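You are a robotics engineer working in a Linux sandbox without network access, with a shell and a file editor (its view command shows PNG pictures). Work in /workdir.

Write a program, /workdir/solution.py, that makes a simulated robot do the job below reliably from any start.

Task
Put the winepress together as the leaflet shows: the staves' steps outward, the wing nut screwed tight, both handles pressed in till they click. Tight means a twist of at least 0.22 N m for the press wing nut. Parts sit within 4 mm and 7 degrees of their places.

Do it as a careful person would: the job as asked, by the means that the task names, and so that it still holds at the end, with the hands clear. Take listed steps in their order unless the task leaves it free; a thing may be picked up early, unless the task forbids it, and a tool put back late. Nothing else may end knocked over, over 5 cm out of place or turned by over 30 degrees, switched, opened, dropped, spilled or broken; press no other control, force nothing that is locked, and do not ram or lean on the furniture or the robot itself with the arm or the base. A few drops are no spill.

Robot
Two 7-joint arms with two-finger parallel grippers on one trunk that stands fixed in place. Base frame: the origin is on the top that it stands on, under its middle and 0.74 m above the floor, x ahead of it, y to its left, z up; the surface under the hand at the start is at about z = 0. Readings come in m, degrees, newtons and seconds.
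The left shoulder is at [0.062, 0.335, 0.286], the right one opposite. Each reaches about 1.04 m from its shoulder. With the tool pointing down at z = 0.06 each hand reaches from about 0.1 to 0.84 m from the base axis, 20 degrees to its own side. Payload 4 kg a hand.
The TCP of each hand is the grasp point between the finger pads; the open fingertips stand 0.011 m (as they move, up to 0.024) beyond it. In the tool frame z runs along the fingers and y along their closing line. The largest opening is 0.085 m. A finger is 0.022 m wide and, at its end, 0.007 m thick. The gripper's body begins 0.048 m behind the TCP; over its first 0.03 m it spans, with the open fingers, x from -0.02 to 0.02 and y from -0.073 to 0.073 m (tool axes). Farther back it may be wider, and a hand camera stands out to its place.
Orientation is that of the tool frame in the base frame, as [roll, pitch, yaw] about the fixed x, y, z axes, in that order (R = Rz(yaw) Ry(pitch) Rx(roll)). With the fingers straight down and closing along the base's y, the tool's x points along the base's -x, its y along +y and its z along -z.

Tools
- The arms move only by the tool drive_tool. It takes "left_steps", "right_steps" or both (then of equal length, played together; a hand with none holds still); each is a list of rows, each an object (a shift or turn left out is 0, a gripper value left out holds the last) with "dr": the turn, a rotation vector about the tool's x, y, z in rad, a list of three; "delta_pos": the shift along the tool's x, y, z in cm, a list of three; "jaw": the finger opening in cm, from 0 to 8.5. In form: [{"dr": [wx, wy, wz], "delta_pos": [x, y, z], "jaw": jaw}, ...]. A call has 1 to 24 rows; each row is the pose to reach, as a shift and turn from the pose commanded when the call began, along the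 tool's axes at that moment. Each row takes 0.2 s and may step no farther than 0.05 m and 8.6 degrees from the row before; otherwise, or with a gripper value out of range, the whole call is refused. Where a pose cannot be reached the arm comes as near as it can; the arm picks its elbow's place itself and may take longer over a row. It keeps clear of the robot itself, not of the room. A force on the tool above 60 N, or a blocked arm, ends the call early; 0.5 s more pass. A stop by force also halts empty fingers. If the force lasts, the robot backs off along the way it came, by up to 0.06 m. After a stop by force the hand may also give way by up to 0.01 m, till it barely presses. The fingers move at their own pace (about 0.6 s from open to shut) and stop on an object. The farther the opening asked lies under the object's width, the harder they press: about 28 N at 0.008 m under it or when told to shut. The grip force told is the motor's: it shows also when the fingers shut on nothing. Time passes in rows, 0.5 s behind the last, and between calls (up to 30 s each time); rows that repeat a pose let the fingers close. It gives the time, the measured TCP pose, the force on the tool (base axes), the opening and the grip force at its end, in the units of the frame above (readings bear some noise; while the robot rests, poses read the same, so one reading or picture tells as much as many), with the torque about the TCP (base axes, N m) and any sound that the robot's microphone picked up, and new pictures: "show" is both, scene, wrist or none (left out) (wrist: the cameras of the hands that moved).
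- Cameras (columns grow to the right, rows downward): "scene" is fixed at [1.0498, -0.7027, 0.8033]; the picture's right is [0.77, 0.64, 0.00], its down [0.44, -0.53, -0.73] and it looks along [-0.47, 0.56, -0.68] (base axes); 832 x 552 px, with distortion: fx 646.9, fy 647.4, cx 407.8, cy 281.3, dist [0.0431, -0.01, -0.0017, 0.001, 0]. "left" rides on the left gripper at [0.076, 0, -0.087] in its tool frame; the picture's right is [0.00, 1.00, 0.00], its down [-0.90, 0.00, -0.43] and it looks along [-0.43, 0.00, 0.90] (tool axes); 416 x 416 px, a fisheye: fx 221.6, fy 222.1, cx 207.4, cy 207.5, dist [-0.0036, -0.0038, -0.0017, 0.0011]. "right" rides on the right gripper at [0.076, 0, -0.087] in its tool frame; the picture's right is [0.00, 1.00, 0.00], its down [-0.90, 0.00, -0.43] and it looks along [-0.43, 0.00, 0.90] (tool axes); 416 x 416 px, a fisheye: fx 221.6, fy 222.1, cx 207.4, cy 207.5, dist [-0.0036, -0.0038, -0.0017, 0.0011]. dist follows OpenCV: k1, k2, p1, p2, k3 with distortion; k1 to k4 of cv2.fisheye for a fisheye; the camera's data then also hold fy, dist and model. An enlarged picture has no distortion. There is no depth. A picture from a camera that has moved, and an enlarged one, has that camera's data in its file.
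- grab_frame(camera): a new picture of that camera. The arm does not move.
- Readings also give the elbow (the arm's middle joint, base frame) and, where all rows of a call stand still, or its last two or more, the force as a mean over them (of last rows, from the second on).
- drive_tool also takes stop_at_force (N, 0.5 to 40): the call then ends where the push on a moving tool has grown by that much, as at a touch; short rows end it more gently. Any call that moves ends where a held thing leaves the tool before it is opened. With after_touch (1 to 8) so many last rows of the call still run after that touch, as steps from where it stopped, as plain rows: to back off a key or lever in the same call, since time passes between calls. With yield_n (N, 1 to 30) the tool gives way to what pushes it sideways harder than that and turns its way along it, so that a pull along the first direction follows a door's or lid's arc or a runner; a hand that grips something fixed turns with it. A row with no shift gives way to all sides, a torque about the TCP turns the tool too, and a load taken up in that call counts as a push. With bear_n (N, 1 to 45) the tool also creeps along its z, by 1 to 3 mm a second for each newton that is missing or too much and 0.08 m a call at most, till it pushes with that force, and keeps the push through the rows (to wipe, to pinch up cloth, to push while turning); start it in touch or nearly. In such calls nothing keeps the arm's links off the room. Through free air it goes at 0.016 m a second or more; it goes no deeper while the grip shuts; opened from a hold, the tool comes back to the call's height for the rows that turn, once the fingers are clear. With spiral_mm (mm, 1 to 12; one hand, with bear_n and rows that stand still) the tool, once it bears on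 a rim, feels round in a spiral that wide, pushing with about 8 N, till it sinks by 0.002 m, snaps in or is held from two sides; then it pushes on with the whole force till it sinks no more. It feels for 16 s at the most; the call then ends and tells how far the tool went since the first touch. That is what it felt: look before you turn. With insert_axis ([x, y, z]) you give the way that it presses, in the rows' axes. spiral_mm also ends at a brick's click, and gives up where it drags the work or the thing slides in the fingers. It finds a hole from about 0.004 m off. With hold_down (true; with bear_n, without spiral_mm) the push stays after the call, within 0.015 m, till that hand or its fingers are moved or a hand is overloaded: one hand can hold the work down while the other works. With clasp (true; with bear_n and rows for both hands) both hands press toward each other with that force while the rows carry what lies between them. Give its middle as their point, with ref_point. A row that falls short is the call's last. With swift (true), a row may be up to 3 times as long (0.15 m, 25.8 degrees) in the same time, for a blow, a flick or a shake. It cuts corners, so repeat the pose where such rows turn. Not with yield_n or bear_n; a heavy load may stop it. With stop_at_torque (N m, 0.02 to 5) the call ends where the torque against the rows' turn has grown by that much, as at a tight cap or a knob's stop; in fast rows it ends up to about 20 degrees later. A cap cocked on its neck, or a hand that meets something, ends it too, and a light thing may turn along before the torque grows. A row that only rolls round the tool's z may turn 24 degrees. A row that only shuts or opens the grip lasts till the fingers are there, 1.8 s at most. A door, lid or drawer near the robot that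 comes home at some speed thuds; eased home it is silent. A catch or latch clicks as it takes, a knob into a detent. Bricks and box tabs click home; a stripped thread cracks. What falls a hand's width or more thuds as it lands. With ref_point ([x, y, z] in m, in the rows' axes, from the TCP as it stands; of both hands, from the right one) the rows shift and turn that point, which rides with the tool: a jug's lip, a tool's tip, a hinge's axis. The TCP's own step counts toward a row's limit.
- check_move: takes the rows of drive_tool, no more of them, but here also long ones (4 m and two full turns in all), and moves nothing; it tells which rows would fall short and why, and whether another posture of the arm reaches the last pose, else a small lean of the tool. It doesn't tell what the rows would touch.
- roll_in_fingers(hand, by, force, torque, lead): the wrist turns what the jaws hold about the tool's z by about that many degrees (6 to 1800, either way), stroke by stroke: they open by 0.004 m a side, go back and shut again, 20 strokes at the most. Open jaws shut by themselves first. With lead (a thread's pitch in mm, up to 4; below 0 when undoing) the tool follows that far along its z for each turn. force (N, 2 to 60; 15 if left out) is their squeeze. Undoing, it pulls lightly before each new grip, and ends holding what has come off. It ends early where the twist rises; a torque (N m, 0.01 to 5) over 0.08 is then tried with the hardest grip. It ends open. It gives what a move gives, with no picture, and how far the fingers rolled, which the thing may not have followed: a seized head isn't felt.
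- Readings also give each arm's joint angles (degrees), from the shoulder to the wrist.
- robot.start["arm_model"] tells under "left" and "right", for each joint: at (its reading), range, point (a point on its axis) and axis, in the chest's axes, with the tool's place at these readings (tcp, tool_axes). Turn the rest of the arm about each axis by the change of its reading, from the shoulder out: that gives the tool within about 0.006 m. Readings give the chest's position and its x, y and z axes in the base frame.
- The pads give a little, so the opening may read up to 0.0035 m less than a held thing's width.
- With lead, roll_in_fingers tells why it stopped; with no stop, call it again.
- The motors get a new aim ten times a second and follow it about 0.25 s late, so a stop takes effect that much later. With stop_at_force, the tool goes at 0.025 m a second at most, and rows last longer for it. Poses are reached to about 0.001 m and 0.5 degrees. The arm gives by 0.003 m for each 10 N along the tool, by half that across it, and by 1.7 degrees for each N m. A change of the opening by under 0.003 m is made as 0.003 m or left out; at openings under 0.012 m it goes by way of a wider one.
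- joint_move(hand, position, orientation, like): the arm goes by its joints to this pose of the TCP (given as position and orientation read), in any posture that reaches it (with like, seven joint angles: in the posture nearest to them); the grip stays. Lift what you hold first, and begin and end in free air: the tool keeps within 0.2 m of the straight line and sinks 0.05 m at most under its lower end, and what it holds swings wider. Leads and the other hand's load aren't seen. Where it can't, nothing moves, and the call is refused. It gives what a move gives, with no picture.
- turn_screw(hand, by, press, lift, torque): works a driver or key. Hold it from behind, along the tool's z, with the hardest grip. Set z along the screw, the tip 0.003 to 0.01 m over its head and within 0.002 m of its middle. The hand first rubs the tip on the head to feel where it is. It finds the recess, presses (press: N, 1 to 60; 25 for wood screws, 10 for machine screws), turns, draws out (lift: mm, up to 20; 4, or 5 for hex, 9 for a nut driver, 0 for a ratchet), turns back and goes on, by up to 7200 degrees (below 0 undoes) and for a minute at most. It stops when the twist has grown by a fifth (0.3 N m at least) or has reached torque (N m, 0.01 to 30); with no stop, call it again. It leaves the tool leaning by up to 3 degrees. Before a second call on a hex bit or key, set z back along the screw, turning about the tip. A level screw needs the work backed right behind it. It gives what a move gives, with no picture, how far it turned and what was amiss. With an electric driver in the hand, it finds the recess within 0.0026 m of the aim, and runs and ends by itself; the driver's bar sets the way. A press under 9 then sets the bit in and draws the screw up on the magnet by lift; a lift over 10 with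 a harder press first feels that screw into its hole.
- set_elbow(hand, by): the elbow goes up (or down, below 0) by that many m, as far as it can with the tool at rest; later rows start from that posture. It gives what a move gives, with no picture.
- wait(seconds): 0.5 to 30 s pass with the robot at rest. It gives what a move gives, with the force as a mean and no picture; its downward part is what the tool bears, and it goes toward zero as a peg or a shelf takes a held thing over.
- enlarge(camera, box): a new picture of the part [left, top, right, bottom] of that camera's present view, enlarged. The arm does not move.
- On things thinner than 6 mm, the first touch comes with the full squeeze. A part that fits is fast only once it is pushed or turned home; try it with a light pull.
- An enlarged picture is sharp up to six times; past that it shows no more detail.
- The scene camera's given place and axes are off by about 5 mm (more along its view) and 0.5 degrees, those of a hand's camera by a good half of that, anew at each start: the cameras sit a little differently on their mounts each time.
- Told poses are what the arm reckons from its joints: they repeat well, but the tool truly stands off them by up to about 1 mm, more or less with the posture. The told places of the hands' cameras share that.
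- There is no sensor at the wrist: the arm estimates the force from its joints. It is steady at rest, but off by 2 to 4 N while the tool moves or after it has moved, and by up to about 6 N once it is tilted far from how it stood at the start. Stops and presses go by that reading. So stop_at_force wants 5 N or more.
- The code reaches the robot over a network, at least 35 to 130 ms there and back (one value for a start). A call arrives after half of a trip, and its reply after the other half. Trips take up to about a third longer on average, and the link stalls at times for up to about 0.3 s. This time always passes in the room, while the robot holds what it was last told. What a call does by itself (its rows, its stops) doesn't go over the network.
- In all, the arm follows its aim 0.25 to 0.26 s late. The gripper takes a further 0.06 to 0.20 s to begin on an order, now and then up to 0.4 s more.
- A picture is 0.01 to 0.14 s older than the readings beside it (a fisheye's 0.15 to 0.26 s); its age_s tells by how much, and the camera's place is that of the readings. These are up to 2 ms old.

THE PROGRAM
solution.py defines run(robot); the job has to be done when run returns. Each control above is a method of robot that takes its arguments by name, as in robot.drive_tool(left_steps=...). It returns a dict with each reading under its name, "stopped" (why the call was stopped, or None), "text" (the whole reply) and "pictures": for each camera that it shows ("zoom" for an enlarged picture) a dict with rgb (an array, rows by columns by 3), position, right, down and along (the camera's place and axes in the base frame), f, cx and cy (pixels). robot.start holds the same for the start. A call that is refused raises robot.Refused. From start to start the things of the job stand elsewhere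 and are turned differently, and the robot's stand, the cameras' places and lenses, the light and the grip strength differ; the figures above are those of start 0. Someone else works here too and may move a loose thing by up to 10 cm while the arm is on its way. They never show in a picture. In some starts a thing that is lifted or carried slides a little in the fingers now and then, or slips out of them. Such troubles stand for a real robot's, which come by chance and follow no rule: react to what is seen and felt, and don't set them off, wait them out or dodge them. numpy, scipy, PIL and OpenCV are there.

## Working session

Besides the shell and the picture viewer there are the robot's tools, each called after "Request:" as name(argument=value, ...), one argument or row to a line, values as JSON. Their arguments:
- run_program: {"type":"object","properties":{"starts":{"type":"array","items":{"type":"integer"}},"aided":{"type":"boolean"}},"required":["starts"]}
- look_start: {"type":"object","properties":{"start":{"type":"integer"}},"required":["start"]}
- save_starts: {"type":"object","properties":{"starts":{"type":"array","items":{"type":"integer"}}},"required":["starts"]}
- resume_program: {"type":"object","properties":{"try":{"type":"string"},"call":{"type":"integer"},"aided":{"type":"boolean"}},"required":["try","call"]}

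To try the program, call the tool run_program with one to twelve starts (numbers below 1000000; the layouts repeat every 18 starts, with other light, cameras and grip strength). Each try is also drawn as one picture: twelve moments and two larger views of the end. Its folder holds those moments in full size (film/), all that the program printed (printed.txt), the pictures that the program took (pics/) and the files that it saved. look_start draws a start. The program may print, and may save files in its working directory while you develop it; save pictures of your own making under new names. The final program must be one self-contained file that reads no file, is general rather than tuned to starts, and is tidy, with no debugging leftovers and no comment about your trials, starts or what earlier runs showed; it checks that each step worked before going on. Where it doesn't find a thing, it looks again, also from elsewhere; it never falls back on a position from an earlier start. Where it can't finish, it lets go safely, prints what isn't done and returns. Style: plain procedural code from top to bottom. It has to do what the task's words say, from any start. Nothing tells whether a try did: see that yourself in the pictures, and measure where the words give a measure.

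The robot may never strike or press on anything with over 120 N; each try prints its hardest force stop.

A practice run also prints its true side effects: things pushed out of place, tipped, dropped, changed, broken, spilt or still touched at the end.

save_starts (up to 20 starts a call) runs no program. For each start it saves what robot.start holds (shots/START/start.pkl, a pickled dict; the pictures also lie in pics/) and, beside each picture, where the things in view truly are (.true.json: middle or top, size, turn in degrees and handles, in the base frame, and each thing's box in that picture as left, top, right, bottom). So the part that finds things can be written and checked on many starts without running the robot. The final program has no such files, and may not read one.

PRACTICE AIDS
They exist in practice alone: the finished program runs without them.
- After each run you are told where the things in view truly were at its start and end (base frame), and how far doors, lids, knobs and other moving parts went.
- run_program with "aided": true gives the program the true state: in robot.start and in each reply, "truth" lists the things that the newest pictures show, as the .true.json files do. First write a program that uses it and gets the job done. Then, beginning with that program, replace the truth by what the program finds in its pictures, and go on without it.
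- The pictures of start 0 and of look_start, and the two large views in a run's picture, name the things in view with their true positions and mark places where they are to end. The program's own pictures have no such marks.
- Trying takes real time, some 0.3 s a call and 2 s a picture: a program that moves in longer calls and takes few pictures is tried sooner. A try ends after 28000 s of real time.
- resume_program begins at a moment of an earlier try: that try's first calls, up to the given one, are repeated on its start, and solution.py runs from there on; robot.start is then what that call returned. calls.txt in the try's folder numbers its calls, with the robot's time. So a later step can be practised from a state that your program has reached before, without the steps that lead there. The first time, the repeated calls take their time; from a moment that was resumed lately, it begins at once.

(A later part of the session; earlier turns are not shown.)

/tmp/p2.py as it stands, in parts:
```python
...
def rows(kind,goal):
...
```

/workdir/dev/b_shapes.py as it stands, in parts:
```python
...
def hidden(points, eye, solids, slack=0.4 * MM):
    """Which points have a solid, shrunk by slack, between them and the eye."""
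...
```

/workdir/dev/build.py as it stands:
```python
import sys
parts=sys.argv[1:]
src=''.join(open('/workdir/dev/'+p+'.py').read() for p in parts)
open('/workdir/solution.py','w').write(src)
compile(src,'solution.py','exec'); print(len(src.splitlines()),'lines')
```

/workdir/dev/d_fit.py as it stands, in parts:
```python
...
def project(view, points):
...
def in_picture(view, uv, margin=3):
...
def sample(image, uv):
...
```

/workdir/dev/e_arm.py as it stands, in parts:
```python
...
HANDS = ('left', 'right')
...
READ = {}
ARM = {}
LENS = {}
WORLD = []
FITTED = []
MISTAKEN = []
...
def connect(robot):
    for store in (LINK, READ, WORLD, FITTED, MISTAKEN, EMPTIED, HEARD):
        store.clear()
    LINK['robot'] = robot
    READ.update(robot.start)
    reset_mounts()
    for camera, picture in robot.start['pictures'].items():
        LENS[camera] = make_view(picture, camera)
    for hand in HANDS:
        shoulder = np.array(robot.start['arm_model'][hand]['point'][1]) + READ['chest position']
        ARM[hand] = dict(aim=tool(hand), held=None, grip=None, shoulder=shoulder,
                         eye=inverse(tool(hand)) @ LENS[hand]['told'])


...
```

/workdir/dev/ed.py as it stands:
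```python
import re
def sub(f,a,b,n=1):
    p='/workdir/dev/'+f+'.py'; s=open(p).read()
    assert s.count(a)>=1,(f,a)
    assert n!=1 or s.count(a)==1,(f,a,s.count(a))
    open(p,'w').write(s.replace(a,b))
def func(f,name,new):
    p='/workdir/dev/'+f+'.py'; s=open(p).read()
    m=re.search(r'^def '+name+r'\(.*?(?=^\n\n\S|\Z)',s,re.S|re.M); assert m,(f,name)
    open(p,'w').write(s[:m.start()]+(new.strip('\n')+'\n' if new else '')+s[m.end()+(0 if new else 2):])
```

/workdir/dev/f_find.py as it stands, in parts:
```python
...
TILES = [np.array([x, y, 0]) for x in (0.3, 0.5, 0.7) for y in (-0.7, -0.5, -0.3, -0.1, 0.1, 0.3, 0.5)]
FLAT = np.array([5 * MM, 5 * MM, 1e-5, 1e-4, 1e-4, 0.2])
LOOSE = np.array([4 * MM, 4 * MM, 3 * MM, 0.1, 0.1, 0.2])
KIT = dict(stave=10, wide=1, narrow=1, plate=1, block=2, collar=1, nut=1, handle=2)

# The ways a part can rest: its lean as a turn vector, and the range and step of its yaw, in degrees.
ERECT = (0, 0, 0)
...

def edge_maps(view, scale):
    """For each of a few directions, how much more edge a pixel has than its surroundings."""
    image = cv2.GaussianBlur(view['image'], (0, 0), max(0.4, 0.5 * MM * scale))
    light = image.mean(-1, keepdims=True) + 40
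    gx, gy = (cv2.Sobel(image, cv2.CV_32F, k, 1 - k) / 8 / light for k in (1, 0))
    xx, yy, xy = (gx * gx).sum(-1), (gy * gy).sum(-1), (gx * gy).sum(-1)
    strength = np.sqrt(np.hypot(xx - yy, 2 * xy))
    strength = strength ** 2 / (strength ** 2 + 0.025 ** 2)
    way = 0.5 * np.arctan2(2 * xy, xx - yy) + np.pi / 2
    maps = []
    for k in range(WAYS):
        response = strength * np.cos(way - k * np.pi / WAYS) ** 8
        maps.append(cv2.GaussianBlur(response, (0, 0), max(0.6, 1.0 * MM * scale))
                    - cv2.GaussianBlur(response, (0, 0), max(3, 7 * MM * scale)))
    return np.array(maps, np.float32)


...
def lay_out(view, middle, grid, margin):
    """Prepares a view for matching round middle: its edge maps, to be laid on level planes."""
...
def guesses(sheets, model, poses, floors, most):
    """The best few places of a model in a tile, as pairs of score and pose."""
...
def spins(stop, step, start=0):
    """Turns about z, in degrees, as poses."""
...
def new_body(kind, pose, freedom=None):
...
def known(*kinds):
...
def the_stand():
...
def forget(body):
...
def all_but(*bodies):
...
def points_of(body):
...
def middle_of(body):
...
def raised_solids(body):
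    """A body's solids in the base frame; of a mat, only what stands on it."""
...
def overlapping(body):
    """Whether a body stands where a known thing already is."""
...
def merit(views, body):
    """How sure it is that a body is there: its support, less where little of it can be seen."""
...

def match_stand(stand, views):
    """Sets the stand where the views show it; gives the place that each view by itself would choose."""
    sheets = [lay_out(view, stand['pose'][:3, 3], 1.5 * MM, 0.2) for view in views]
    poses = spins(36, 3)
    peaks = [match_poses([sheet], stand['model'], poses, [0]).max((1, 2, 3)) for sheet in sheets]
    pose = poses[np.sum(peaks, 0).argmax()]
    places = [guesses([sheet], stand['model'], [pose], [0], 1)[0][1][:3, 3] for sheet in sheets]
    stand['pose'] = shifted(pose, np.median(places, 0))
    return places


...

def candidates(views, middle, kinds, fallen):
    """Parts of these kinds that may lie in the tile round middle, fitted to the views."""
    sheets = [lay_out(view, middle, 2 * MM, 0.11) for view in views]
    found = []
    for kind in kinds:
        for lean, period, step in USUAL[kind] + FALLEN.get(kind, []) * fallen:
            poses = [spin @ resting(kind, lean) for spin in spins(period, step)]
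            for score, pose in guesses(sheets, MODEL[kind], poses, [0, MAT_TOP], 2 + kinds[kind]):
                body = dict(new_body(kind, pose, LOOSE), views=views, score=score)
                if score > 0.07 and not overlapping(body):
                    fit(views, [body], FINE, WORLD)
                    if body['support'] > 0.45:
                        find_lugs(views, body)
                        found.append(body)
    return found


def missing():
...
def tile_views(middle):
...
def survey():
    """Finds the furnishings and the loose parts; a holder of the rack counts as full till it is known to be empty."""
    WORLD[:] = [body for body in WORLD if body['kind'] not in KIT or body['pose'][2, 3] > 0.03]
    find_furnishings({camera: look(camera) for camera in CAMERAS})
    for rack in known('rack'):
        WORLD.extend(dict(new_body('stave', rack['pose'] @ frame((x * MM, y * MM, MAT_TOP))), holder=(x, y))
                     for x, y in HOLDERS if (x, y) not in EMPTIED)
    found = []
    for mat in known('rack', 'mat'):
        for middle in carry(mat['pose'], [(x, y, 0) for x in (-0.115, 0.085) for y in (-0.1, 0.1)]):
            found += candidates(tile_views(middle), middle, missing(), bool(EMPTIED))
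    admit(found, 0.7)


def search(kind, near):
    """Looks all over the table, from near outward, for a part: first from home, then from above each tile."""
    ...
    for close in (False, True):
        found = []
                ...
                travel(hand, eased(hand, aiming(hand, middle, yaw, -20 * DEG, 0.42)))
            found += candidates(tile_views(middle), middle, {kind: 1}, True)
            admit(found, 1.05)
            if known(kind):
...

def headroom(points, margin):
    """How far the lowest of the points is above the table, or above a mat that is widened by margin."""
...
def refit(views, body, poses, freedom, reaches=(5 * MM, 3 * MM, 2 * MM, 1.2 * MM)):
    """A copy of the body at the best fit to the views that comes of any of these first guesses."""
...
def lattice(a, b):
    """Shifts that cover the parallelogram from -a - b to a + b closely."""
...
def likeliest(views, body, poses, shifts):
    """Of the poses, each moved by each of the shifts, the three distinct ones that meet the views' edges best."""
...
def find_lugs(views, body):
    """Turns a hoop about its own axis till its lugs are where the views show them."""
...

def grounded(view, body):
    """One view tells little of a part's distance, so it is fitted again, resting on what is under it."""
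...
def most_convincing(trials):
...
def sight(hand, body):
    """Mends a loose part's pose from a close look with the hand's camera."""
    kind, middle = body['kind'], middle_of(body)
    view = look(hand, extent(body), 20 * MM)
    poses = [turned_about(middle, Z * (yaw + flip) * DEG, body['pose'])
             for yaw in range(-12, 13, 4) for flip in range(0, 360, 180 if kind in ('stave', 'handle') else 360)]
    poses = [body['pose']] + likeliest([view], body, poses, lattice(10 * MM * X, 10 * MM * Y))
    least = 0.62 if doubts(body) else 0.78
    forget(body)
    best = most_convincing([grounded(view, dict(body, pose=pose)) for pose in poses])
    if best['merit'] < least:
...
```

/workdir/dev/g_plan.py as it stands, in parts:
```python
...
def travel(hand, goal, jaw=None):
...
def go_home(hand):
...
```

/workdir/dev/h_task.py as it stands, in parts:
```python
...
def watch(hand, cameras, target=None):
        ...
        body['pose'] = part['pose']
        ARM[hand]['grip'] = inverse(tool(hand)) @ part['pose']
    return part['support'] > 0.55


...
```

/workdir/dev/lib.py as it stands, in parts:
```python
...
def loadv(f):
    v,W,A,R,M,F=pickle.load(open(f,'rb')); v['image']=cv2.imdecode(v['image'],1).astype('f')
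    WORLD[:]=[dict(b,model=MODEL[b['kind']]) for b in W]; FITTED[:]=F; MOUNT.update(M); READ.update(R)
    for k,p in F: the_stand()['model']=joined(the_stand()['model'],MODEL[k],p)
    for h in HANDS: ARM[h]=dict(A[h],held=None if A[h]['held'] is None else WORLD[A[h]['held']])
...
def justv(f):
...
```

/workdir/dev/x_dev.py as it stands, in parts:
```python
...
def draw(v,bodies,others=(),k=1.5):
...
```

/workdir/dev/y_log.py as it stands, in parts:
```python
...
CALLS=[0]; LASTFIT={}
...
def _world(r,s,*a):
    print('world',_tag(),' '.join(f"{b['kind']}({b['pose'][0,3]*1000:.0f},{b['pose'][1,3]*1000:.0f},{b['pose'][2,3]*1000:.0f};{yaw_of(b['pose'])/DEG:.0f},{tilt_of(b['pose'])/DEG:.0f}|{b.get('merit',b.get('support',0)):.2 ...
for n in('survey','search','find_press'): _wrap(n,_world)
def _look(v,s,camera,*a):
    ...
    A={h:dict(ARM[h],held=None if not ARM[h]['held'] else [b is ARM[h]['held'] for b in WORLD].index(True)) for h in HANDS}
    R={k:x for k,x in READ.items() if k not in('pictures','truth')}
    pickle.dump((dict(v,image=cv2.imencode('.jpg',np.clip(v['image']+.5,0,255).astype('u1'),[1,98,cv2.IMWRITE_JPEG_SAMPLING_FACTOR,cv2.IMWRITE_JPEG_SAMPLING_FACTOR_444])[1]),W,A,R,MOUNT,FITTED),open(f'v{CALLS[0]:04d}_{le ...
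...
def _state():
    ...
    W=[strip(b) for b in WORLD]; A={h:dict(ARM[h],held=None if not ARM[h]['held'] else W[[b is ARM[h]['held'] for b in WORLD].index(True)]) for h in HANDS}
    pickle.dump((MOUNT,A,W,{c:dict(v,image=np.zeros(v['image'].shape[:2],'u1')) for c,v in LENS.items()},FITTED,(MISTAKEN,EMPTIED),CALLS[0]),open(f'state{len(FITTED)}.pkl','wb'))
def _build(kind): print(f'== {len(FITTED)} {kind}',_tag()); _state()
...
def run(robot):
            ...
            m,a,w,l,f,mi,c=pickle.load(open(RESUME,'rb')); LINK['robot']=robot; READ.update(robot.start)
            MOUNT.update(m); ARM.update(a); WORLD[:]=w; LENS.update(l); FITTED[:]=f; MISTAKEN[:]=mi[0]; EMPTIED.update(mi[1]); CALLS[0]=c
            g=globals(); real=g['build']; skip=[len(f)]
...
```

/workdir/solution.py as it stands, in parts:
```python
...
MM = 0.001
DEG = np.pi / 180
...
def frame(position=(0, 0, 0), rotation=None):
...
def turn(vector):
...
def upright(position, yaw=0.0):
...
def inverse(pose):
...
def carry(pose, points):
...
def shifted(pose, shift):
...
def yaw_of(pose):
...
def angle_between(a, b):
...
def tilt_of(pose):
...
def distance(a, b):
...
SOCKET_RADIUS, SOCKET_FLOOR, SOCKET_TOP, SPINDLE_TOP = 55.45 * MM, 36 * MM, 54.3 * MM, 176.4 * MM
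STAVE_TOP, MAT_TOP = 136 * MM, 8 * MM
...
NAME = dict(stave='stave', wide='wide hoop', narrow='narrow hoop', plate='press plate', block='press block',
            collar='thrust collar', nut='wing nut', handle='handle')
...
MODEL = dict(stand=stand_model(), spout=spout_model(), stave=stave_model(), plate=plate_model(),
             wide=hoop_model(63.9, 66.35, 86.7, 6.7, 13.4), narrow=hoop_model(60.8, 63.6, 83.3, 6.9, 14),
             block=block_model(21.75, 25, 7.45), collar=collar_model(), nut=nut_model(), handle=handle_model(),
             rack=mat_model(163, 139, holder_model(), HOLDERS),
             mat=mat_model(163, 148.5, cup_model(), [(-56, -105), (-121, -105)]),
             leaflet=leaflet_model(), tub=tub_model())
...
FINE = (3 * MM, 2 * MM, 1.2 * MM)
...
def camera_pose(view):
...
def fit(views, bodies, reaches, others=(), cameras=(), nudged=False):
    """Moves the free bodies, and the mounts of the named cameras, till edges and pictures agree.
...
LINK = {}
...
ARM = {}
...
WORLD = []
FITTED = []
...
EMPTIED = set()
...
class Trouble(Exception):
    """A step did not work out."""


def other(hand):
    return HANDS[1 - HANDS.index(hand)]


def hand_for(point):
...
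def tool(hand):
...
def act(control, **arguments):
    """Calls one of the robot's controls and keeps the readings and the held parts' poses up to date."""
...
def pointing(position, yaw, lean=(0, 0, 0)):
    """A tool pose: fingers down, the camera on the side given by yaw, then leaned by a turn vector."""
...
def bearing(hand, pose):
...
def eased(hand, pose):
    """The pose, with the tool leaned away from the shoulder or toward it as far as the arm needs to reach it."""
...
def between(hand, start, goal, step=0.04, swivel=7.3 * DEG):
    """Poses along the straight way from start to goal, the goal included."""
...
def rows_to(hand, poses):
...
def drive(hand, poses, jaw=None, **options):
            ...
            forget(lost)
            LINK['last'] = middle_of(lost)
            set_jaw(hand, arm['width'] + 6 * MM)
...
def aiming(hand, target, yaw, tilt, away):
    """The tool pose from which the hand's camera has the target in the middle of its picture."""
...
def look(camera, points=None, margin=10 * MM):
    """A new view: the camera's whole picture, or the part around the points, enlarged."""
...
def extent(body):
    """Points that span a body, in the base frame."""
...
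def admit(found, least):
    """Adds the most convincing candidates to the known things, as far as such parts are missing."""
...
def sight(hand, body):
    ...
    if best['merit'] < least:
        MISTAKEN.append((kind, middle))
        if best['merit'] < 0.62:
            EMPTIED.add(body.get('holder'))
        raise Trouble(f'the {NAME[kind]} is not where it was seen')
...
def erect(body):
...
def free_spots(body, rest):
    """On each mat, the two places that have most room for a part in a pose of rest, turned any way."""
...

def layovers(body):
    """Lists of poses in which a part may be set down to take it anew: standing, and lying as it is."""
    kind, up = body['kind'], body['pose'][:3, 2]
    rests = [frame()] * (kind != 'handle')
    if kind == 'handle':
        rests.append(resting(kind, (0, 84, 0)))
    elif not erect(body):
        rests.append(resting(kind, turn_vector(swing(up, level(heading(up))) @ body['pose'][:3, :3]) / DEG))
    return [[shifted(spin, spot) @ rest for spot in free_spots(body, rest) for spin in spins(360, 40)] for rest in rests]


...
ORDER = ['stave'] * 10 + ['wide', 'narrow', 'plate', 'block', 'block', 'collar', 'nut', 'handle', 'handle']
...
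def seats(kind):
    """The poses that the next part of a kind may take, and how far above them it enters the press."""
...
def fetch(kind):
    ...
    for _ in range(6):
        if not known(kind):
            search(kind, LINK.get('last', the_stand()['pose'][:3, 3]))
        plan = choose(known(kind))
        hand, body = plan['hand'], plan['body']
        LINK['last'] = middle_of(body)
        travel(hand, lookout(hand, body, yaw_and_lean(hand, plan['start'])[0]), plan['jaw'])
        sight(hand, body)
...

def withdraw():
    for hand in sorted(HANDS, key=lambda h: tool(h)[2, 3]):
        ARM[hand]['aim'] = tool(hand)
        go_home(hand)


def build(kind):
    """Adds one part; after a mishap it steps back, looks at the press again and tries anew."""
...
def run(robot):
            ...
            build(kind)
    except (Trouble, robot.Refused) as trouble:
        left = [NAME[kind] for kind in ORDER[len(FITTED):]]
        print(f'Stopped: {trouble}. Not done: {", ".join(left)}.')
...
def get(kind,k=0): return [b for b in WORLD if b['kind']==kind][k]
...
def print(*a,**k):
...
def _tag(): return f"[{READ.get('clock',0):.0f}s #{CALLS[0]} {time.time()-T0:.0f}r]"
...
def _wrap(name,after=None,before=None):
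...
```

```bash
cd /workdir; cp -r dev /tmp/dev_026; cat > /tmp/e2.py <<'E'
exec(open('/workdir/dev/ed.py').read())
s=open('/workdir/dev/f_find.py').read()
a=s.index('# The ways a part can rest'); b=s.index('def edge_maps')
s=s[:a]+'''# The ways a part can rest: its pitch, its roll about its own z, and the range and step of its yaw, in degrees.
USUAL = dict(stave=[(0, 0, 360, 15)], wide=[(0, 0, 180, 5)], narrow=[(0, 0, 180, 5)], plate=[(0, 0, 1, 1)],
             block=[(0, 0, 90, 10)], collar=[(0, 0, 1, 1)], nut=[(0, 0, 180, 6), (15, 0, 360, 8)],
             handle=[(0, 0, 1, 1), (84, 0, 360, 10)])
FALLEN = dict(stave=[(95, 0, 360, 5), (90, 90, 360, 5), (90, 180, 360, 5), (90, 270, 360, 5)],
              block=[(90, 0, 180, 10)], collar=[(90, 0, 180, 10)], handle=[(65, 0, 360, 10), (103, 0, 360, 10)])
PROPPED = {kind: [(pitch, roll, 360, step) for pitch in range(7, most, 7) for roll in rolls]
           for kind, most, rolls, step in (
               ('stave', 160, (0, 90, 180, 270), 6), ('wide', 50, (0,), 12), ('narrow', 50, (0,), 12),
               ('plate', 50, (0,), 15), ('block', 90, (0, 45), 12), ('collar', 90, (0,), 20),
               ('nut', 45, (0, 45, 90, 135), 8), ('handle', 150, (0,), 10))}
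# What a part may lie on: the table, a mat, the rack's holders, the stand's rim and its sockets.
FLOORS = (0, MAT_TOP, MAT_TOP + 10 * MM, 48.4 * MM, SOCKET_TOP)


'''+s[b:]
open('/workdir/dev/f_find.py','w').write(s)
func('f_find','resting','''
def resting(kind, pitch, roll):
    """The pose of a part that lies on a level top over the origin, pitched and rolled by so many degrees."""
    pose, model = frame(rotation=turn(Y * pitch * DEG) @ turn(Z * roll * DEG)), MODEL[kind]
    return shifted(pose, -np.r_[carry(pose, model['middle'])[:2], carry(pose, model['points'])[:, 2].min()])
''')
func('f_find','candidates','''
def candidates(views, middle, kinds, rests):
    """Parts of these kinds that may lie in the tile round middle, in any of the rests, fitted to the views."""
    sheets = [lay_out(view, middle, 2 * MM, 0.11) for view in views]
    floors = FLOORS if PROPPED in rests else FLOORS[:2]
    found = []
    for kind in kinds:
        bodies = []
        for pitch, roll, period, step in [rest for table in rests for rest in table.get(kind, [])]:
            poses = [spin @ resting(kind, pitch, roll) for spin in spins(period, step)]
            bodies += [dict(new_body(kind, pose, LOOSE), views=views, score=score)
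                       for score, pose in guesses(sheets, MODEL[kind], poses, floors, 2 + kinds[kind]) if score > 0.07]
        bodies = [body for body in sorted(bodies, key=lambda b: -b['score']) if not overlapping(body)]
        for body in bodies[:30]:
            fit(views, [body], FINE, WORLD)
            if body['support'] > 0.45:
                find_lugs(views, body)
                found.append(body)
    return found
''')
sub('f_find',"missing(), bool(EMPTIED))","missing(), (USUAL, FALLEN) if EMPTIED else (USUAL,))")
sub('f_find',"""            found += candidates(tile_views(middle), middle, {kind: 1}, True)
""","""            rests = (USUAL, FALLEN) + (PROPPED,) * int(distance(middle[:2], near[:2]) < 0.2)
            found += candidates(tile_views(middle), middle, {kind: 1}, rests)
""")
func('f_find','grounded','''
def grounded(views, body):
    """One view tells little of a part's distance, so it is fitted again, resting on what is under it."""
    pose, trials = body['pose'], []
    variants = [(pose, LOOSE * (1, 1, 0.05, 1, 1, 1), 0.0)]
    if tilt_of(pose) < 12 * DEG:
        variants.append((upright(pose[:3, 3], yaw_of(pose)), FLAT, 0.06))
    ray = middle_of(body) - camera_pose(views[0])[:3, 3]
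    for pose, freedom, bonus in variants:
        over = headroom(carry(pose, body['model']['points']), -2 * MM)
        if over < 6 * MM:
            pose = shifted(pose, -over * ray / ray[2])
        else:
            freedom = LOOSE
        trial = refit(views, body, [pose], freedom, FINE)
        find_lugs(views, trial)
        trials.append(dict(trial, merit=merit(views, trial), bonus=bonus))
    return most_convincing(trials)
''')
sub('f_find',"""    view = look(hand, extent(body), 20 * MM)
""","""    perched = headroom(points_of(body), -2 * MM) >= 6 * MM
    views = [look(camera, extent(body), 20 * MM) for camera in ((hand, 'scene') if perched else (hand,))]
""")
sub('f_find',"likeliest([view], body, poses, lattice(10","likeliest(views, body, poses, lattice(10")
sub('f_find',"grounded(view, dict(","grounded(views, dict(")
func('g_plan','layovers','''
def layovers(body):
    """Lists of poses in which a part may be set down to take it anew: standing, and lying most nearly as it is."""
    kind = body['kind']
    rests = [frame()] * (kind != 'handle')
    lying = [(84, 0)] if kind == 'handle' else [rest[:2] for rest in FALLEN.get(kind, []) if not erect(body)]
    if lying:
        rests.append(max((resting(kind, *rest) for rest in lying), key=lambda rest: rest[2, :3] @ body['pose'][2, :3]))
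    return [[shifted(spin, spot) @ rest for spot in free_spots(body, rest) for spin in spins(360, 40)] for rest in rests]
''')
E
python3 /tmp/e2.py; grep -n "ERECT\|resting(" dev/[a-h]_*.py
cat > dev/z_drop.py <<'E'


RNG=np.random.RandomState(); DROPPED={}; LEFT=[None]
_go0=go
def go(hand,*goals,jaw=None,step=0.04):
    arm=ARM[hand]; k=len(FITTED)
    if arm['held'] and goals and sys._getframe(1).f_code.co_name=='cross' and k not in DROPPED:
        if LEFT[0] is None: LEFT[0]=RNG.uniform(0.02,0.2)
        poses,start=[],arm['aim']
        for g in goals: poses+=between(hand,start,g,step); start=g
        prev=arm['aim']
        for i,p in enumerate(poses[:21]):
            LEFT[0]-=distance(p[:3,3],prev[:3,3]); prev=p
            if LEFT[0]<0:
                LEFT[0]=None; DROPPED[k]=1; part=poses[:i+3]; rows=rows_to(hand,part); rows[i]['jaw']=min(8.5,100*arm['width']+.6)
                lost=arm['held']; act('drive_tool',**{hand+'_steps':rows}); arm['aim']=tool(hand); arm['held']=None
                forget(lost); LINK['last']=middle_of(lost); print('DROP',k,lost['kind'],_tag(),middle_of(lost)*1000,'low',round(points_of(lost)[:,2].min()*1000),'r',round(distance(middle_of(lost)[:2],the_stand()['pose'][:2,3])*1000))
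                SNAP.append(k)
                raise Trouble('dropped on purpose')
    return _go0(hand,*goals,jaw=jaw,step=step)
SNAP=[]
_fp0=find_press
def find_press():
    _fp0()
    if SNAP:
        m=LINK['last']*(1,1,0); v=tile_views(m)
        cv2.imwrite(f'drop{SNAP.pop():02d}.jpg',np.hstack([cv2.resize(np.clip(x['image'],0,255).astype('u1')[...,::-1],(416,416)) for x in v]))
class Skip(Exception): pass
_search0=search
def search(kind,near):
    all_tiles=TILES[:]; TILES[:]=[t for t in TILES if distance(t[:2],near[:2])<0.27]
    try: _search0(kind,near)
    except Trouble as t:
        if 'not found' in str(t): raise Skip(str(t))
        raise
    finally: TILES[:]=all_tiles
_build0=build
def build(kind):
    LEFT[0]=None
    try: _build0(kind)
    except (Skip,Trouble) as t:
        print('SKIPPED',len(FITTED),t)
        if kind not in('stave','wide','narrow','handle'): raise Trouble('skip')
        withdraw()
        place=inverse(the_stand()['pose'])@seats(kind)[0][0] if kind=='stave' and known('stave') else frame((0,0,-1))
        FITTED.append((kind,place))
E
cat > dev/mk <<'E'
#!/bin/bash
cd /workdir
if [ "$1" = final ]; then python3 dev/build.py a_geom b_shapes c_parts d_fit e_arm f_find g_plan h_task
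else python3 dev/build.py a_geom b_shapes c_parts d_fit e_arm f_find g_plan h_task x_dev y_log $EXTRA
[ -n "$1" ] && echo "RESUME='/workdir/runs/$1.pkl'" >> solution.py; fi
python3 -m pyflakes solution.py 2>/dev/null | head; true
E
cat > /tmp/t2.py <<'E'
exec(open('/workdir/dev/lib.py').read())
import glob
R='/workdir/runs/026_start10/'
for a,b,pl in (('v0303','v0304',(0.085,0.1)),('v0305','v0306',(0.085,0.1))):
    fa,fb=glob.glob(R+a+'*')[0],glob.glob(R+b+'*')[0]
    vs=[justv(fa),loadv(fb)]; print(fa[-30:],missing())
    mid=carry(known('mat')[0]['pose'] if vs[0]['camera']=='left' else known('rack')[0]['pose'],(*pl,0))
    if a=='v0303': continue
    for rests in ((USUAL,FALLEN),(USUAL,FALLEN,PROPPED)):
        t=time.time(); c=candidates(vs,mid,{'stave':1},rests); print(time.time()-t)
        for x in sorted(c,key=lambda x:-merit(vs,x)-x['score'])[:5]: print(middle_of(x)*1000,round(tilt_of(x['pose'])/DEG),round(x['support'],2),round(merit(vs,x),2),round(x['score'],2))
n=0
for f in sorted(glob.glob('/workdir/runs/026_start1[07]/v*_sight_*.pkl'))[::3]:
    v=loadv(f); look=lambda *a:v; k=ORDER[len(FITTED)]; e=camera_pose(v)
    b=min(known(k),key=lambda b:angle_between(middle_of(b)-e[:3,3],e[:3,2])); p=b['pose'].copy()
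    try: sight(v['camera'],b); print(k,((b['pose']-p)[:3,3]*1000),round(merit([v],b),2),end='; ')
    except Trouble as e: print(f,e)
E
python3 /tmp/t2.py
```

```text
dev/f_find.py:118:def resting(kind, pitch, roll):
dev/f_find.py:227:            poses = [spin @ resting(kind, pitch, roll) for spin in spins(period, step)]
dev/g_plan.py:166:        rests.append(max((resting(kind, *rest) for rest in lying), key=lambda rest: rest[2, :3] @ body['pose'][2, :3]))
0/v0303_6_tile_views_right.pkl {'stave': 1, 'wide': 1, 'narrow': 1, 'plate': 1, 'block': 2, 'collar': 1, 'nut': 1, 'handle': 2}
0/v0305_6_tile_views_right.pkl {'stave': 1, 'wide': 1, 'narrow': 1, 'plate': 1, 'block': 2, 'collar': 1, 'nut': 1, 'handle': 2}
2.574369430541992
[ 529.   -172.36   18.15] 90 0.74 0.74 0.17
[ 568.95 -225.03    8.45] 97 0.69 0.67 0.2
[ 568.75 -278.47   13.92] 87 0.57 0.56 0.18
[ 568.72 -222.47   13.94] 88 0.56 0.55 0.19
[ 662.67 -217.21    4.43] 91 0.67 0.55 0.18
76.77692413330078
[ 529.   -172.36   18.15] 90 0.74 0.74 0.17
[ 568.79 -225.92   12.02] 92 0.75 0.71 0.2
[ 529.02 -172.39   18.25] 90 0.73 0.73 0.17
[ 529.01 -172.36   18.17] 90 0.73 0.73 0.17
[ 529.75 -170.8    15.7 ] 86 0.69 0.69 0.19
/workdir/runs/026_start10/v0050_0_sight_right.pkl the stave is not where it was seen
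stave [-2.17 -0.06  0.  ] 0.97; stave [ 4.45 -6.92  0.2 ] 0.99; stave [-3.33  0.15  0.  ] 0.92; stave [ 0.38  0.91 -1.38] 0.92; wide [-0.44 -1.31 -0.31] 0.85; wide [-0.49 -1.15 -0.49] 0.9; block [-0.47  1.45 -1.91] 1.0; nut [ 0.02  0.83 -1.03] 0.99; handle [ 0.05 -1.84 -0.92] 0.91; stave [ 0.43 -1.12  0.  ] 0.95; stave [ 0.21 -1.31  0.  ] 0.91; stave [-0.51 -1.53  0.  ] 0.99; narrow [ 0.73  0.64 -0.49] 0.94; block [ 0.19 -0.65  0.49] 0.97; nut [-0.53 -0.02 -0.16] 0.98; handle [-0.46  0.39 -0.64] 0.95; 
```

```bash
cd /workdir; cat > /tmp/t3.py <<'E'
exec(open('/workdir/dev/lib.py').read())
import glob
R='/workdir/runs/026_start10/'
v=loadv(R+'v0050_0_sight_right.pkl'); look=lambda *a:v
print([(np.round(project(v,middle_of(b))).astype(int).tolist()) for b in known('stave')],v['image'].shape)
b=min(known('stave'),key=lambda b:distance(project(v,middle_of(b)),np.array(v['image'].shape[:2])/2)); p=b['pose'].copy(); sight('right',b); print((b['pose']-p)[:3,3]*1000,merit([v],b))
vs=[justv(glob.glob(R+'v0305*')[0]),loadv(glob.glob(R+'v0306*')[0])]
mid=carry(known('rack')[0]['pose'],(0.085,0.1,0))
c=sorted(candidates(vs,mid,{'stave':1},(USUAL,FALLEN)),key=lambda x:-merit(vs,x)-x['score'])[:2]
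cv2.imwrite('/workdir/pics/m.png',np.hstack([cv2.resize(draw(v,c,WORLD,2),(760,760)) for v in vs]))
E
python3 /tmp/t3.py
```

```text
[[201, 176], [203, 376], [204, 539], [206, 674], [207, 788], [-89, 175], [-57, 376], [-32, 538], [-10, 673], [8, 787]] (416, 416, 3)
[-4.55 -0.87  0.  ] 0.9256121718451326
```

View /workdir/pics/m.png

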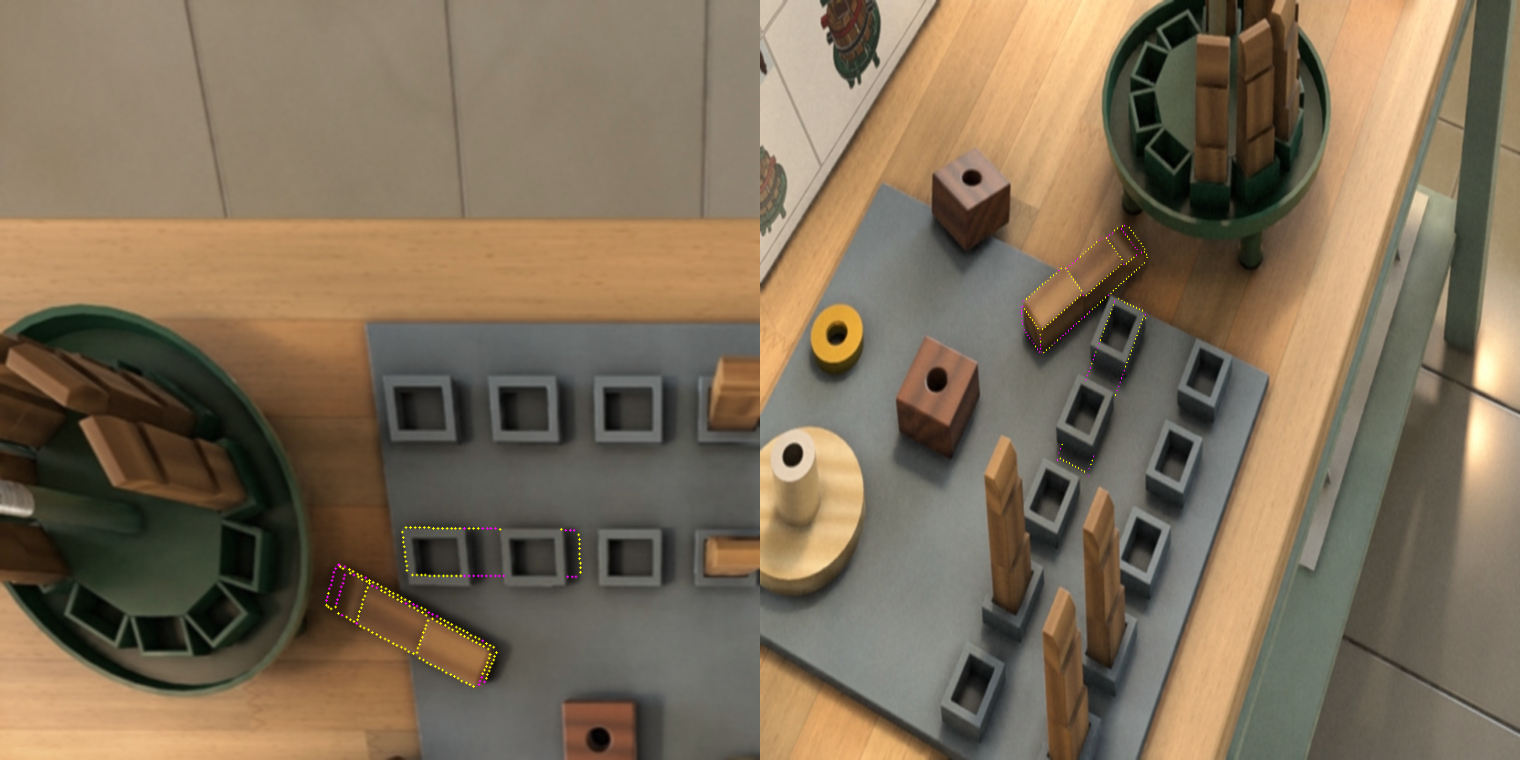

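```bash
cd /workdir; cat > /tmp/t4.py <<'E'
exec(open('/workdir/dev/lib.py').read())
import glob
def tint(view, body, others):
    inner=np.vstack([s['middle']+0.6*s['reach'][:,None]*s['normals'] for s in body['model']['solids']])
    points=carry(body['pose'],inner); uv=project(view,points)
    solids=view['solids']+[s for o in others if o is not body for s in raised_solids(o)]
    keep=in_picture(view,uv)&~hidden(points,camera_pose(view)[:3,3],solids)
    if keep.sum()<5: return None
    c=sample(view['image'],uv[keep][None])[0]+10
    return np.median(c/c.sum(1,keepdims=True),0)
for d in ('026_start10','026_start7','026_start13','026_start17','025_start3','024_start2'):
    out={}
    for f in sorted(glob.glob(f'/workdir/runs/{d}/v*_scene.pkl')):
        if not('seen_seated' in f or 'watch' in f): continue
        v=loadv(f); h=[ARM[h]['held'] for h in HANDS if ARM[h]['held']]
        b=h[0] if h else [b for b in WORLD if 'seat' in b][0]
        t=tint(v,b,WORLD)
        if t is not None: out.setdefault(b['kind'],[]).append(t)
    v=loadv(sorted(glob.glob(f'/workdir/runs/{d}/v*_survey_scene.pkl'))[0]); m=dict(the_stand())
    print(d,'stand',tint(v,m,[])*100,' '.join(f"{k}{np.round(np.median(t,0)*100).astype(int)}±{np.linalg.norm(t-np.median(t,0),axis=1).max()*100:.0f}" for k,t in out.items()))
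E
python3 /tmp/t4.py
```

```text
026_start10 stand [32.8  37.41 29.14] stave[46 33 21]±6 wide[37 33 30]±4 narrow[56 24 20]±2 plate[40 34 26]±2 block[45 31 24]±1 collar[49 36 14]±1 nut[32 38 30]±4 handle[44 31 25]±5
026_start7 stand [27.25 40.23 32.38] stave[43 33 23]±4 wide[35 33 33]±2 narrow[58 22 20]±2 plate[38 34 29]±3 block[44 31 25]±2 collar[48 36 16]±1 nut[27 41 32]±3 handle[43 31 26]±4
026_start13 stand [28.82 39.98 30.76] stave[46 33 21]±3 wide[37 33 31]±4 narrow[56 24 20]±3 plate[42 34 24]±1 block[45 31 25]±0 collar[49 36 15]±1 nut[29 41 30]±4 handle[46 30 23]±2
026_start17 stand [30.42 37.09 32.34] stave[44 33 23]±2 wide[35 33 32]±3 narrow[53 24 22]±1 plate[37 33 29]±3 block[44 31 26]±0 collar[47 35 18]±3 nut[30 38 33]±6 handle[43 31 27]±5
025_start3 stand [25.25 39.7  35.19] stave[41 34 25]±3 wide[32 33 36]±1 narrow[56 23 22]±3 plate[37 34 29]±3 block[42 31 27]±1 collar[46 37 17]±2 nut[25 41 34]±0 handle[42 31 27]±2
024_start2 stand [33.65 36.67 29.39] stave[45 33 22]±2 wide[38 33 29]±2 narrow[55 24 21]±2 plate[40 34 26]±3 collar[52 35 13]±1 nut[38 35 28]±0 handle[44 31 25]±1
```

```bash
cd /workdir; cat > /tmp/e3.py <<'E'
exec(open('/workdir/dev/ed.py').read())
sub('f_find',"""def match_stand(stand, views):""",'''def tint(views, body):
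    """The shares of red, green and blue that the views show on a body."""
    inner = [solid['middle'] + 0.6 * solid['reach'][:, None] * solid['normals'] for solid in body['model']['solids']]
    points = carry(body['pose'], np.vstack(inner))
    solids = [solid for rival in all_but(body) for solid in raised_solids(rival)]
    colours = np.ones((1, 3))
    for view in views:
        uv = project(view, points)
        seen = in_picture(view, uv) & ~hidden(points, camera_pose(view)[:3, 3], view['solids'] + solids)
        colours = np.vstack([colours, sample(view['image'], uv[None])[0][seen] + 10])
    return np.median(colours / colours.sum(1, keepdims=True), 0)


def plausible(views, body):
    """Whether a body stands free and has the colour that such a part had in the hand."""
    kind = body['kind']
    return not overlapping(body) and (kind not in TINT or distance(tint(views, body), TINT[kind]) < 0.11)


def match_stand(stand, views):''')
sub('f_find',"""        bodies = [body for body in sorted(bodies, key=lambda b: -b['score']) if not overlapping(body)]
        for body in bodies[:30]:
            fit(views, [body], FINE, WORLD)
            if body['support'] > 0.45:
""","""        bodies = [body for body in sorted(bodies, key=lambda b: -b['score']) if plausible(views, body)]
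        for body in bodies[:30]:
            fit(views, [body], FINE, WORLD)
            if body['support'] > 0.45 and plausible(views, body):
""")
sub('f_find',"poses, floors, 2 + kinds[kind])","poses, floors, 4 + kinds[kind])")
sub('e_arm',"LENS = {}\n","LENS = {}\nTINT = {}\n")
sub('e_arm',"(LINK, READ, WORLD,","(LINK, READ, TINT, WORLD,")
sub('h_task',"""        ARM[hand]['grip'] = inverse(tool(hand)) @ part['pose']
""","""        ARM[hand]['grip'] = inverse(tool(hand)) @ part['pose']
        TINT.setdefault(body['kind'], tint(views, body))
""")
sub('y_log',"(MISTAKEN,EMPTIED),CALLS[0])","(MISTAKEN,EMPTIED,TINT),CALLS[0])")
sub('y_log',"EMPTIED.update(mi[1]);","EMPTIED.update(mi[1]); TINT.update(mi[2] if len(mi)>2 else {});")
sub('y_log',"R={k:x for k,x in READ.items() if k not in('pictures','truth')}","R={k:x for k,x in READ.items() if k not in('pictures','truth')}; R['TINT']=TINT; R['last']=LINK.get('last')")
sub('lib',"READ.update(R)\n","READ.update(R); TINT.clear(); TINT.update(R.get('TINT',{}))\n")
sub('y_log',"""    print('world',_tag(),' '.join(f"{b['kind']}(""","""    if len(FITTED)+len(EMPTIED)>0: print('world',_tag(),' '.join(f"{b['kind']}({middle_of(b)[0]*1000:.0f},{middle_of(b)[1]*1000:.0f},{middle_of(b)[2]*1000:.0f};{yaw_of(b['pose'])/DEG:.0f},{tilt_of(b['pose'])/DEG:.0f}|{b.get('merit',0):.2f})" for b in known(ORDER[len(FITTED)]) if 'merit' in b),missing()); return
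    print('world',_tag(),' '.join(f"{b['kind']}(""")
sub('y_log',"for n in('survey','search','find_press'): _wrap","for n in('survey','search'): _wrap")
E
python3 /tmp/e3.py; cat > /tmp/t3.py <<'E'
exec(open('/workdir/dev/lib.py').read())
import glob
R='/workdir/runs/026_start10/'
T={}
for d in ('026_start10','026_start7','026_start13','026_start17','025_start3'):
  fs=sorted(glob.glob(f'/workdir/runs/{d}/v*.pkl')); T={}; out={}
  for a,b in zip(fs[:-1],fs[1:]):
    if b.endswith('_watch_scene.pkl') and '_watch_' in a and 'scene' not in a[-10:]:
        vs=[justv(a),loadv(b)]; h=[ARM[h]['held'] for h in HANDS if ARM[h]['held']][0]
        if h['kind'] not in T: T[h['kind']]=tint(vs,h)
  W=None
  for a,b in zip(fs[:-1],fs[1:]):
    if '_0_sight' in a and W is None: loadv(a); W=WORLD[:]
  for a,b in zip(fs[:-1],fs[1:]):
    if b.endswith('_0_tile_views_scene.pkl'):
        vs=[justv(a),loadv(b)]; WORLD[:]=W
        for x in known(*KIT):
            if x['kind'] in T and all(in_picture(v,project(v,middle_of(x)),30) for v in vs): out.setdefault(x['kind'],[]).append(distance(tint(vs,x),T[x['kind']]))
  print(d,{k:round(max(v),3) for k,v in out.items()})
  if d=='026_start10': T10=T
vs=[justv(glob.glob(R+'v0305*')[0]),loadv(glob.glob(R+'v0306*')[0])]; TINT.update(T10)
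mid=carry(known('rack')[0]['pose'],(0.085,0.1,0))
for rests in ((USUAL,FALLEN),(USUAL,FALLEN,PROPPED)):
    t=time.time(); c=candidates(vs,mid,{'stave':1},rests); print(time.time()-t)
    for x in sorted(c,key=lambda x:-merit(vs,x)-x['score'])[:30:2]: print(middle_of(x)*1000,round(tilt_of(x['pose'])/DEG),round(merit(vs,x),2),round(x['score'],2),round(distance(tint(vs,x),TINT['stave']),2),end='; ')
E
python3 /tmp/t3.py
```

```text
026_start10 {'handle': 0.032, 'narrow': 0.016, 'wide': 0.02, 'nut': 0.025, 'block': 0.017, 'plate': 0.009, 'collar': 0.004, 'stave': 0.024}
026_start7 {'handle': 0.026, 'narrow': 0.019, 'wide': 0.002, 'nut': 0.065, 'plate': 0.017, 'block': 0.015, 'collar': 0.002, 'stave': 0.018}
026_start13 {'handle': 0.014, 'narrow': 0.011, 'nut': 0.075, 'wide': 0.028, 'collar': 0.004, 'plate': 0.009, 'block': 0.062, 'stave': 0.026}
026_start17 {'handle': 0.076, 'narrow': 0.006, 'wide': 0.03, 'nut': 0.017, 'plate': 0.003, 'block': 0.034, 'collar': 0.016, 'stave': 0.013}
025_start3 {'handle': 0.006, 'narrow': 0.006, 'wide': 0.007, 'nut': 0.034, 'plate': 0.037, 'block': 0.03, 'collar': 0.004, 'stave': 0.016}
2.37322998046875
[ 529.   -172.36   18.15] 90 0.74 0.17 0.02; 69.5109007358551
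[ 529.   -172.36   18.15] 90 0.74 0.17 0.02; [ 529.01 -172.36   18.17] 90 0.73 0.17 0.02; [ 529.75 -170.8    15.7 ] 86 0.69 0.19 0.03; [ 530.65 -171.91   19.7 ] 86 0.69 0.14 0.03; [ 531.29 -173.03   35.53] 115 0.62 0.15 0.03; [ 527.49 -186.99   23.57] 78 0.59 0.14 0.03; [ 605.68 -109.77  101.03] 10 0.56 0.15 0.03; [ 605.08 -108.01   89.9 ] 142 0.51 0.15 0.02; 
```

```bash
cd /workdir; cat > /tmp/e4.py <<'E'
exec(open('/workdir/dev/ed.py').read())
func('f_find','search','''
def search_tiles(kind, tiles, rests, side):
    """Looks for a part from home or, given a side in degrees, from above each tile; tells whether one was found."""
    found, count = [], len(known(kind))
    for middle in tiles:
        if side is None:
            withdraw()
        else:
            hand = hand_for(middle)
            yaw = bearing(hand, pointing(middle, 0)) + side * DEG
            travel(hand, eased(hand, aiming(hand, middle, yaw, -20 * DEG * (side == 0), 0.42)))
        found += candidates(tile_views(middle), middle, {kind: 1}, rests)
        admit(found, 1.0)
        if len(known(kind)) > count:
            return True
    admit(found, 0.75)
    return len(known(kind)) > count


def search(kind):
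    """Looks for a missing part round where it was lost and, unless another like it is at hand, all over the table."""
    place = LINK.get('lost', the_stand()['pose'][:3, 3]) * (1, 1, 0)
    near = [place] + [place + (x, y, 0) for x in (-0.1, 0.1) for y in (-0.1, 0.1)]
    table = sorted(TILES, key=lambda middle: distance(middle, place))
    for tiles, side in ((near, None), (table, None), (near, 0), (table, 0), (near, 70), (near, -70)):
        if search_tiles(kind, tiles, (USUAL, FALLEN) + (PROPPED,) * (tiles is near), side) or known(kind):
            return
    raise Lost(f'the {NAME[kind]} was not found')
''')
sub('f_find',"""        MISTAKEN.append((kind, middle))
""","""        MISTAKEN.append((kind, middle))
        LINK['lost'] = middle
""")
sub('e_arm',"LINK['last'] = middle_of(lost)","LINK['lost'] = middle_of(lost)")
sub('e_arm','''    """A step did not work out."""
''','''    """A step did not work out."""


class Lost(Exception):
    """The job cannot be finished."""
''')
sub('h_task',"""        if not known(kind):
            search(kind, LINK.get('last', the_stand()['pose'][:3, 3]))
""","""        if kind in missing():
            search(kind)
""")
sub('h_task',"        LINK['last'] = middle_of(body)\n","")
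sub('h_task',"    except (Trouble, robot.Refused) as trouble:\n        left","    except (Trouble, Lost, robot.Refused) as trouble:\n        left")
sub('h_task',"""def withdraw():
    for hand in sorted(HANDS, key=lambda h: tool(h)[2, 3]):
        ARM[hand]['aim'] = tool(hand)
        go_home(hand)


""","")
open('/workdir/dev/g_plan.py','a').write("""

def withdraw():
    for hand in sorted(HANDS, key=lambda h: tool(h)[2, 3]):
        ARM[hand]['aim'] = tool(hand)
        go_home(hand)
""")
sub('y_log',"LINK.get('last')","LINK.get('lost')")
sub('y_log',"for n in('survey','search'): _wrap(n,_world)","for n in('survey','search_tiles'): _wrap(n,_world)")
s=open('/workdir/dev/z_drop.py').read().replace("LINK['last']","LINK['lost']")
a=s.index('class Skip'); 
s=s[:a]+'''SKIPPED=[]
def search(kind):
    place=LINK.get('lost',the_stand()['pose'][:3,3])*(1,1,0)
    near=[place]+[place+(x,y,0) for x in(-.1,.1) for y in(-.1,.1)]
    if search_tiles(kind,near,(USUAL,FALLEN,PROPPED),None) or search_tiles(kind,near[:1],(USUAL,FALLEN,PROPPED),0): return
    raise Lost('not found')
_build0=build
def build(kind):
    LEFT[0]=None
    try: _build0(kind)
    except (Lost,Trouble) as t:
        print('SKIPPED',len(FITTED),t)
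        if kind not in('stave','wide','narrow','handle'): raise Trouble('skip')
        withdraw()
        FITTED.append((kind,frame((0,0,-1))))
'''
open('/workdir/dev/z_drop.py','w').write(s)
E
python3 /tmp/e4.py; EXTRA=z_drop dev/mk; grep -n "'last'" solution.py; du -sh runs; df -h /workdir | tail -1
```

```text
2143 lines
2069:    R={k:x for k,x in READ.items() if k not in('pictures','truth')}; R['TINT']=TINT; R['last']=LINK.get('lost')
4.6G	runs
/dev/vda        252G  6.2G   75G   8% /
```

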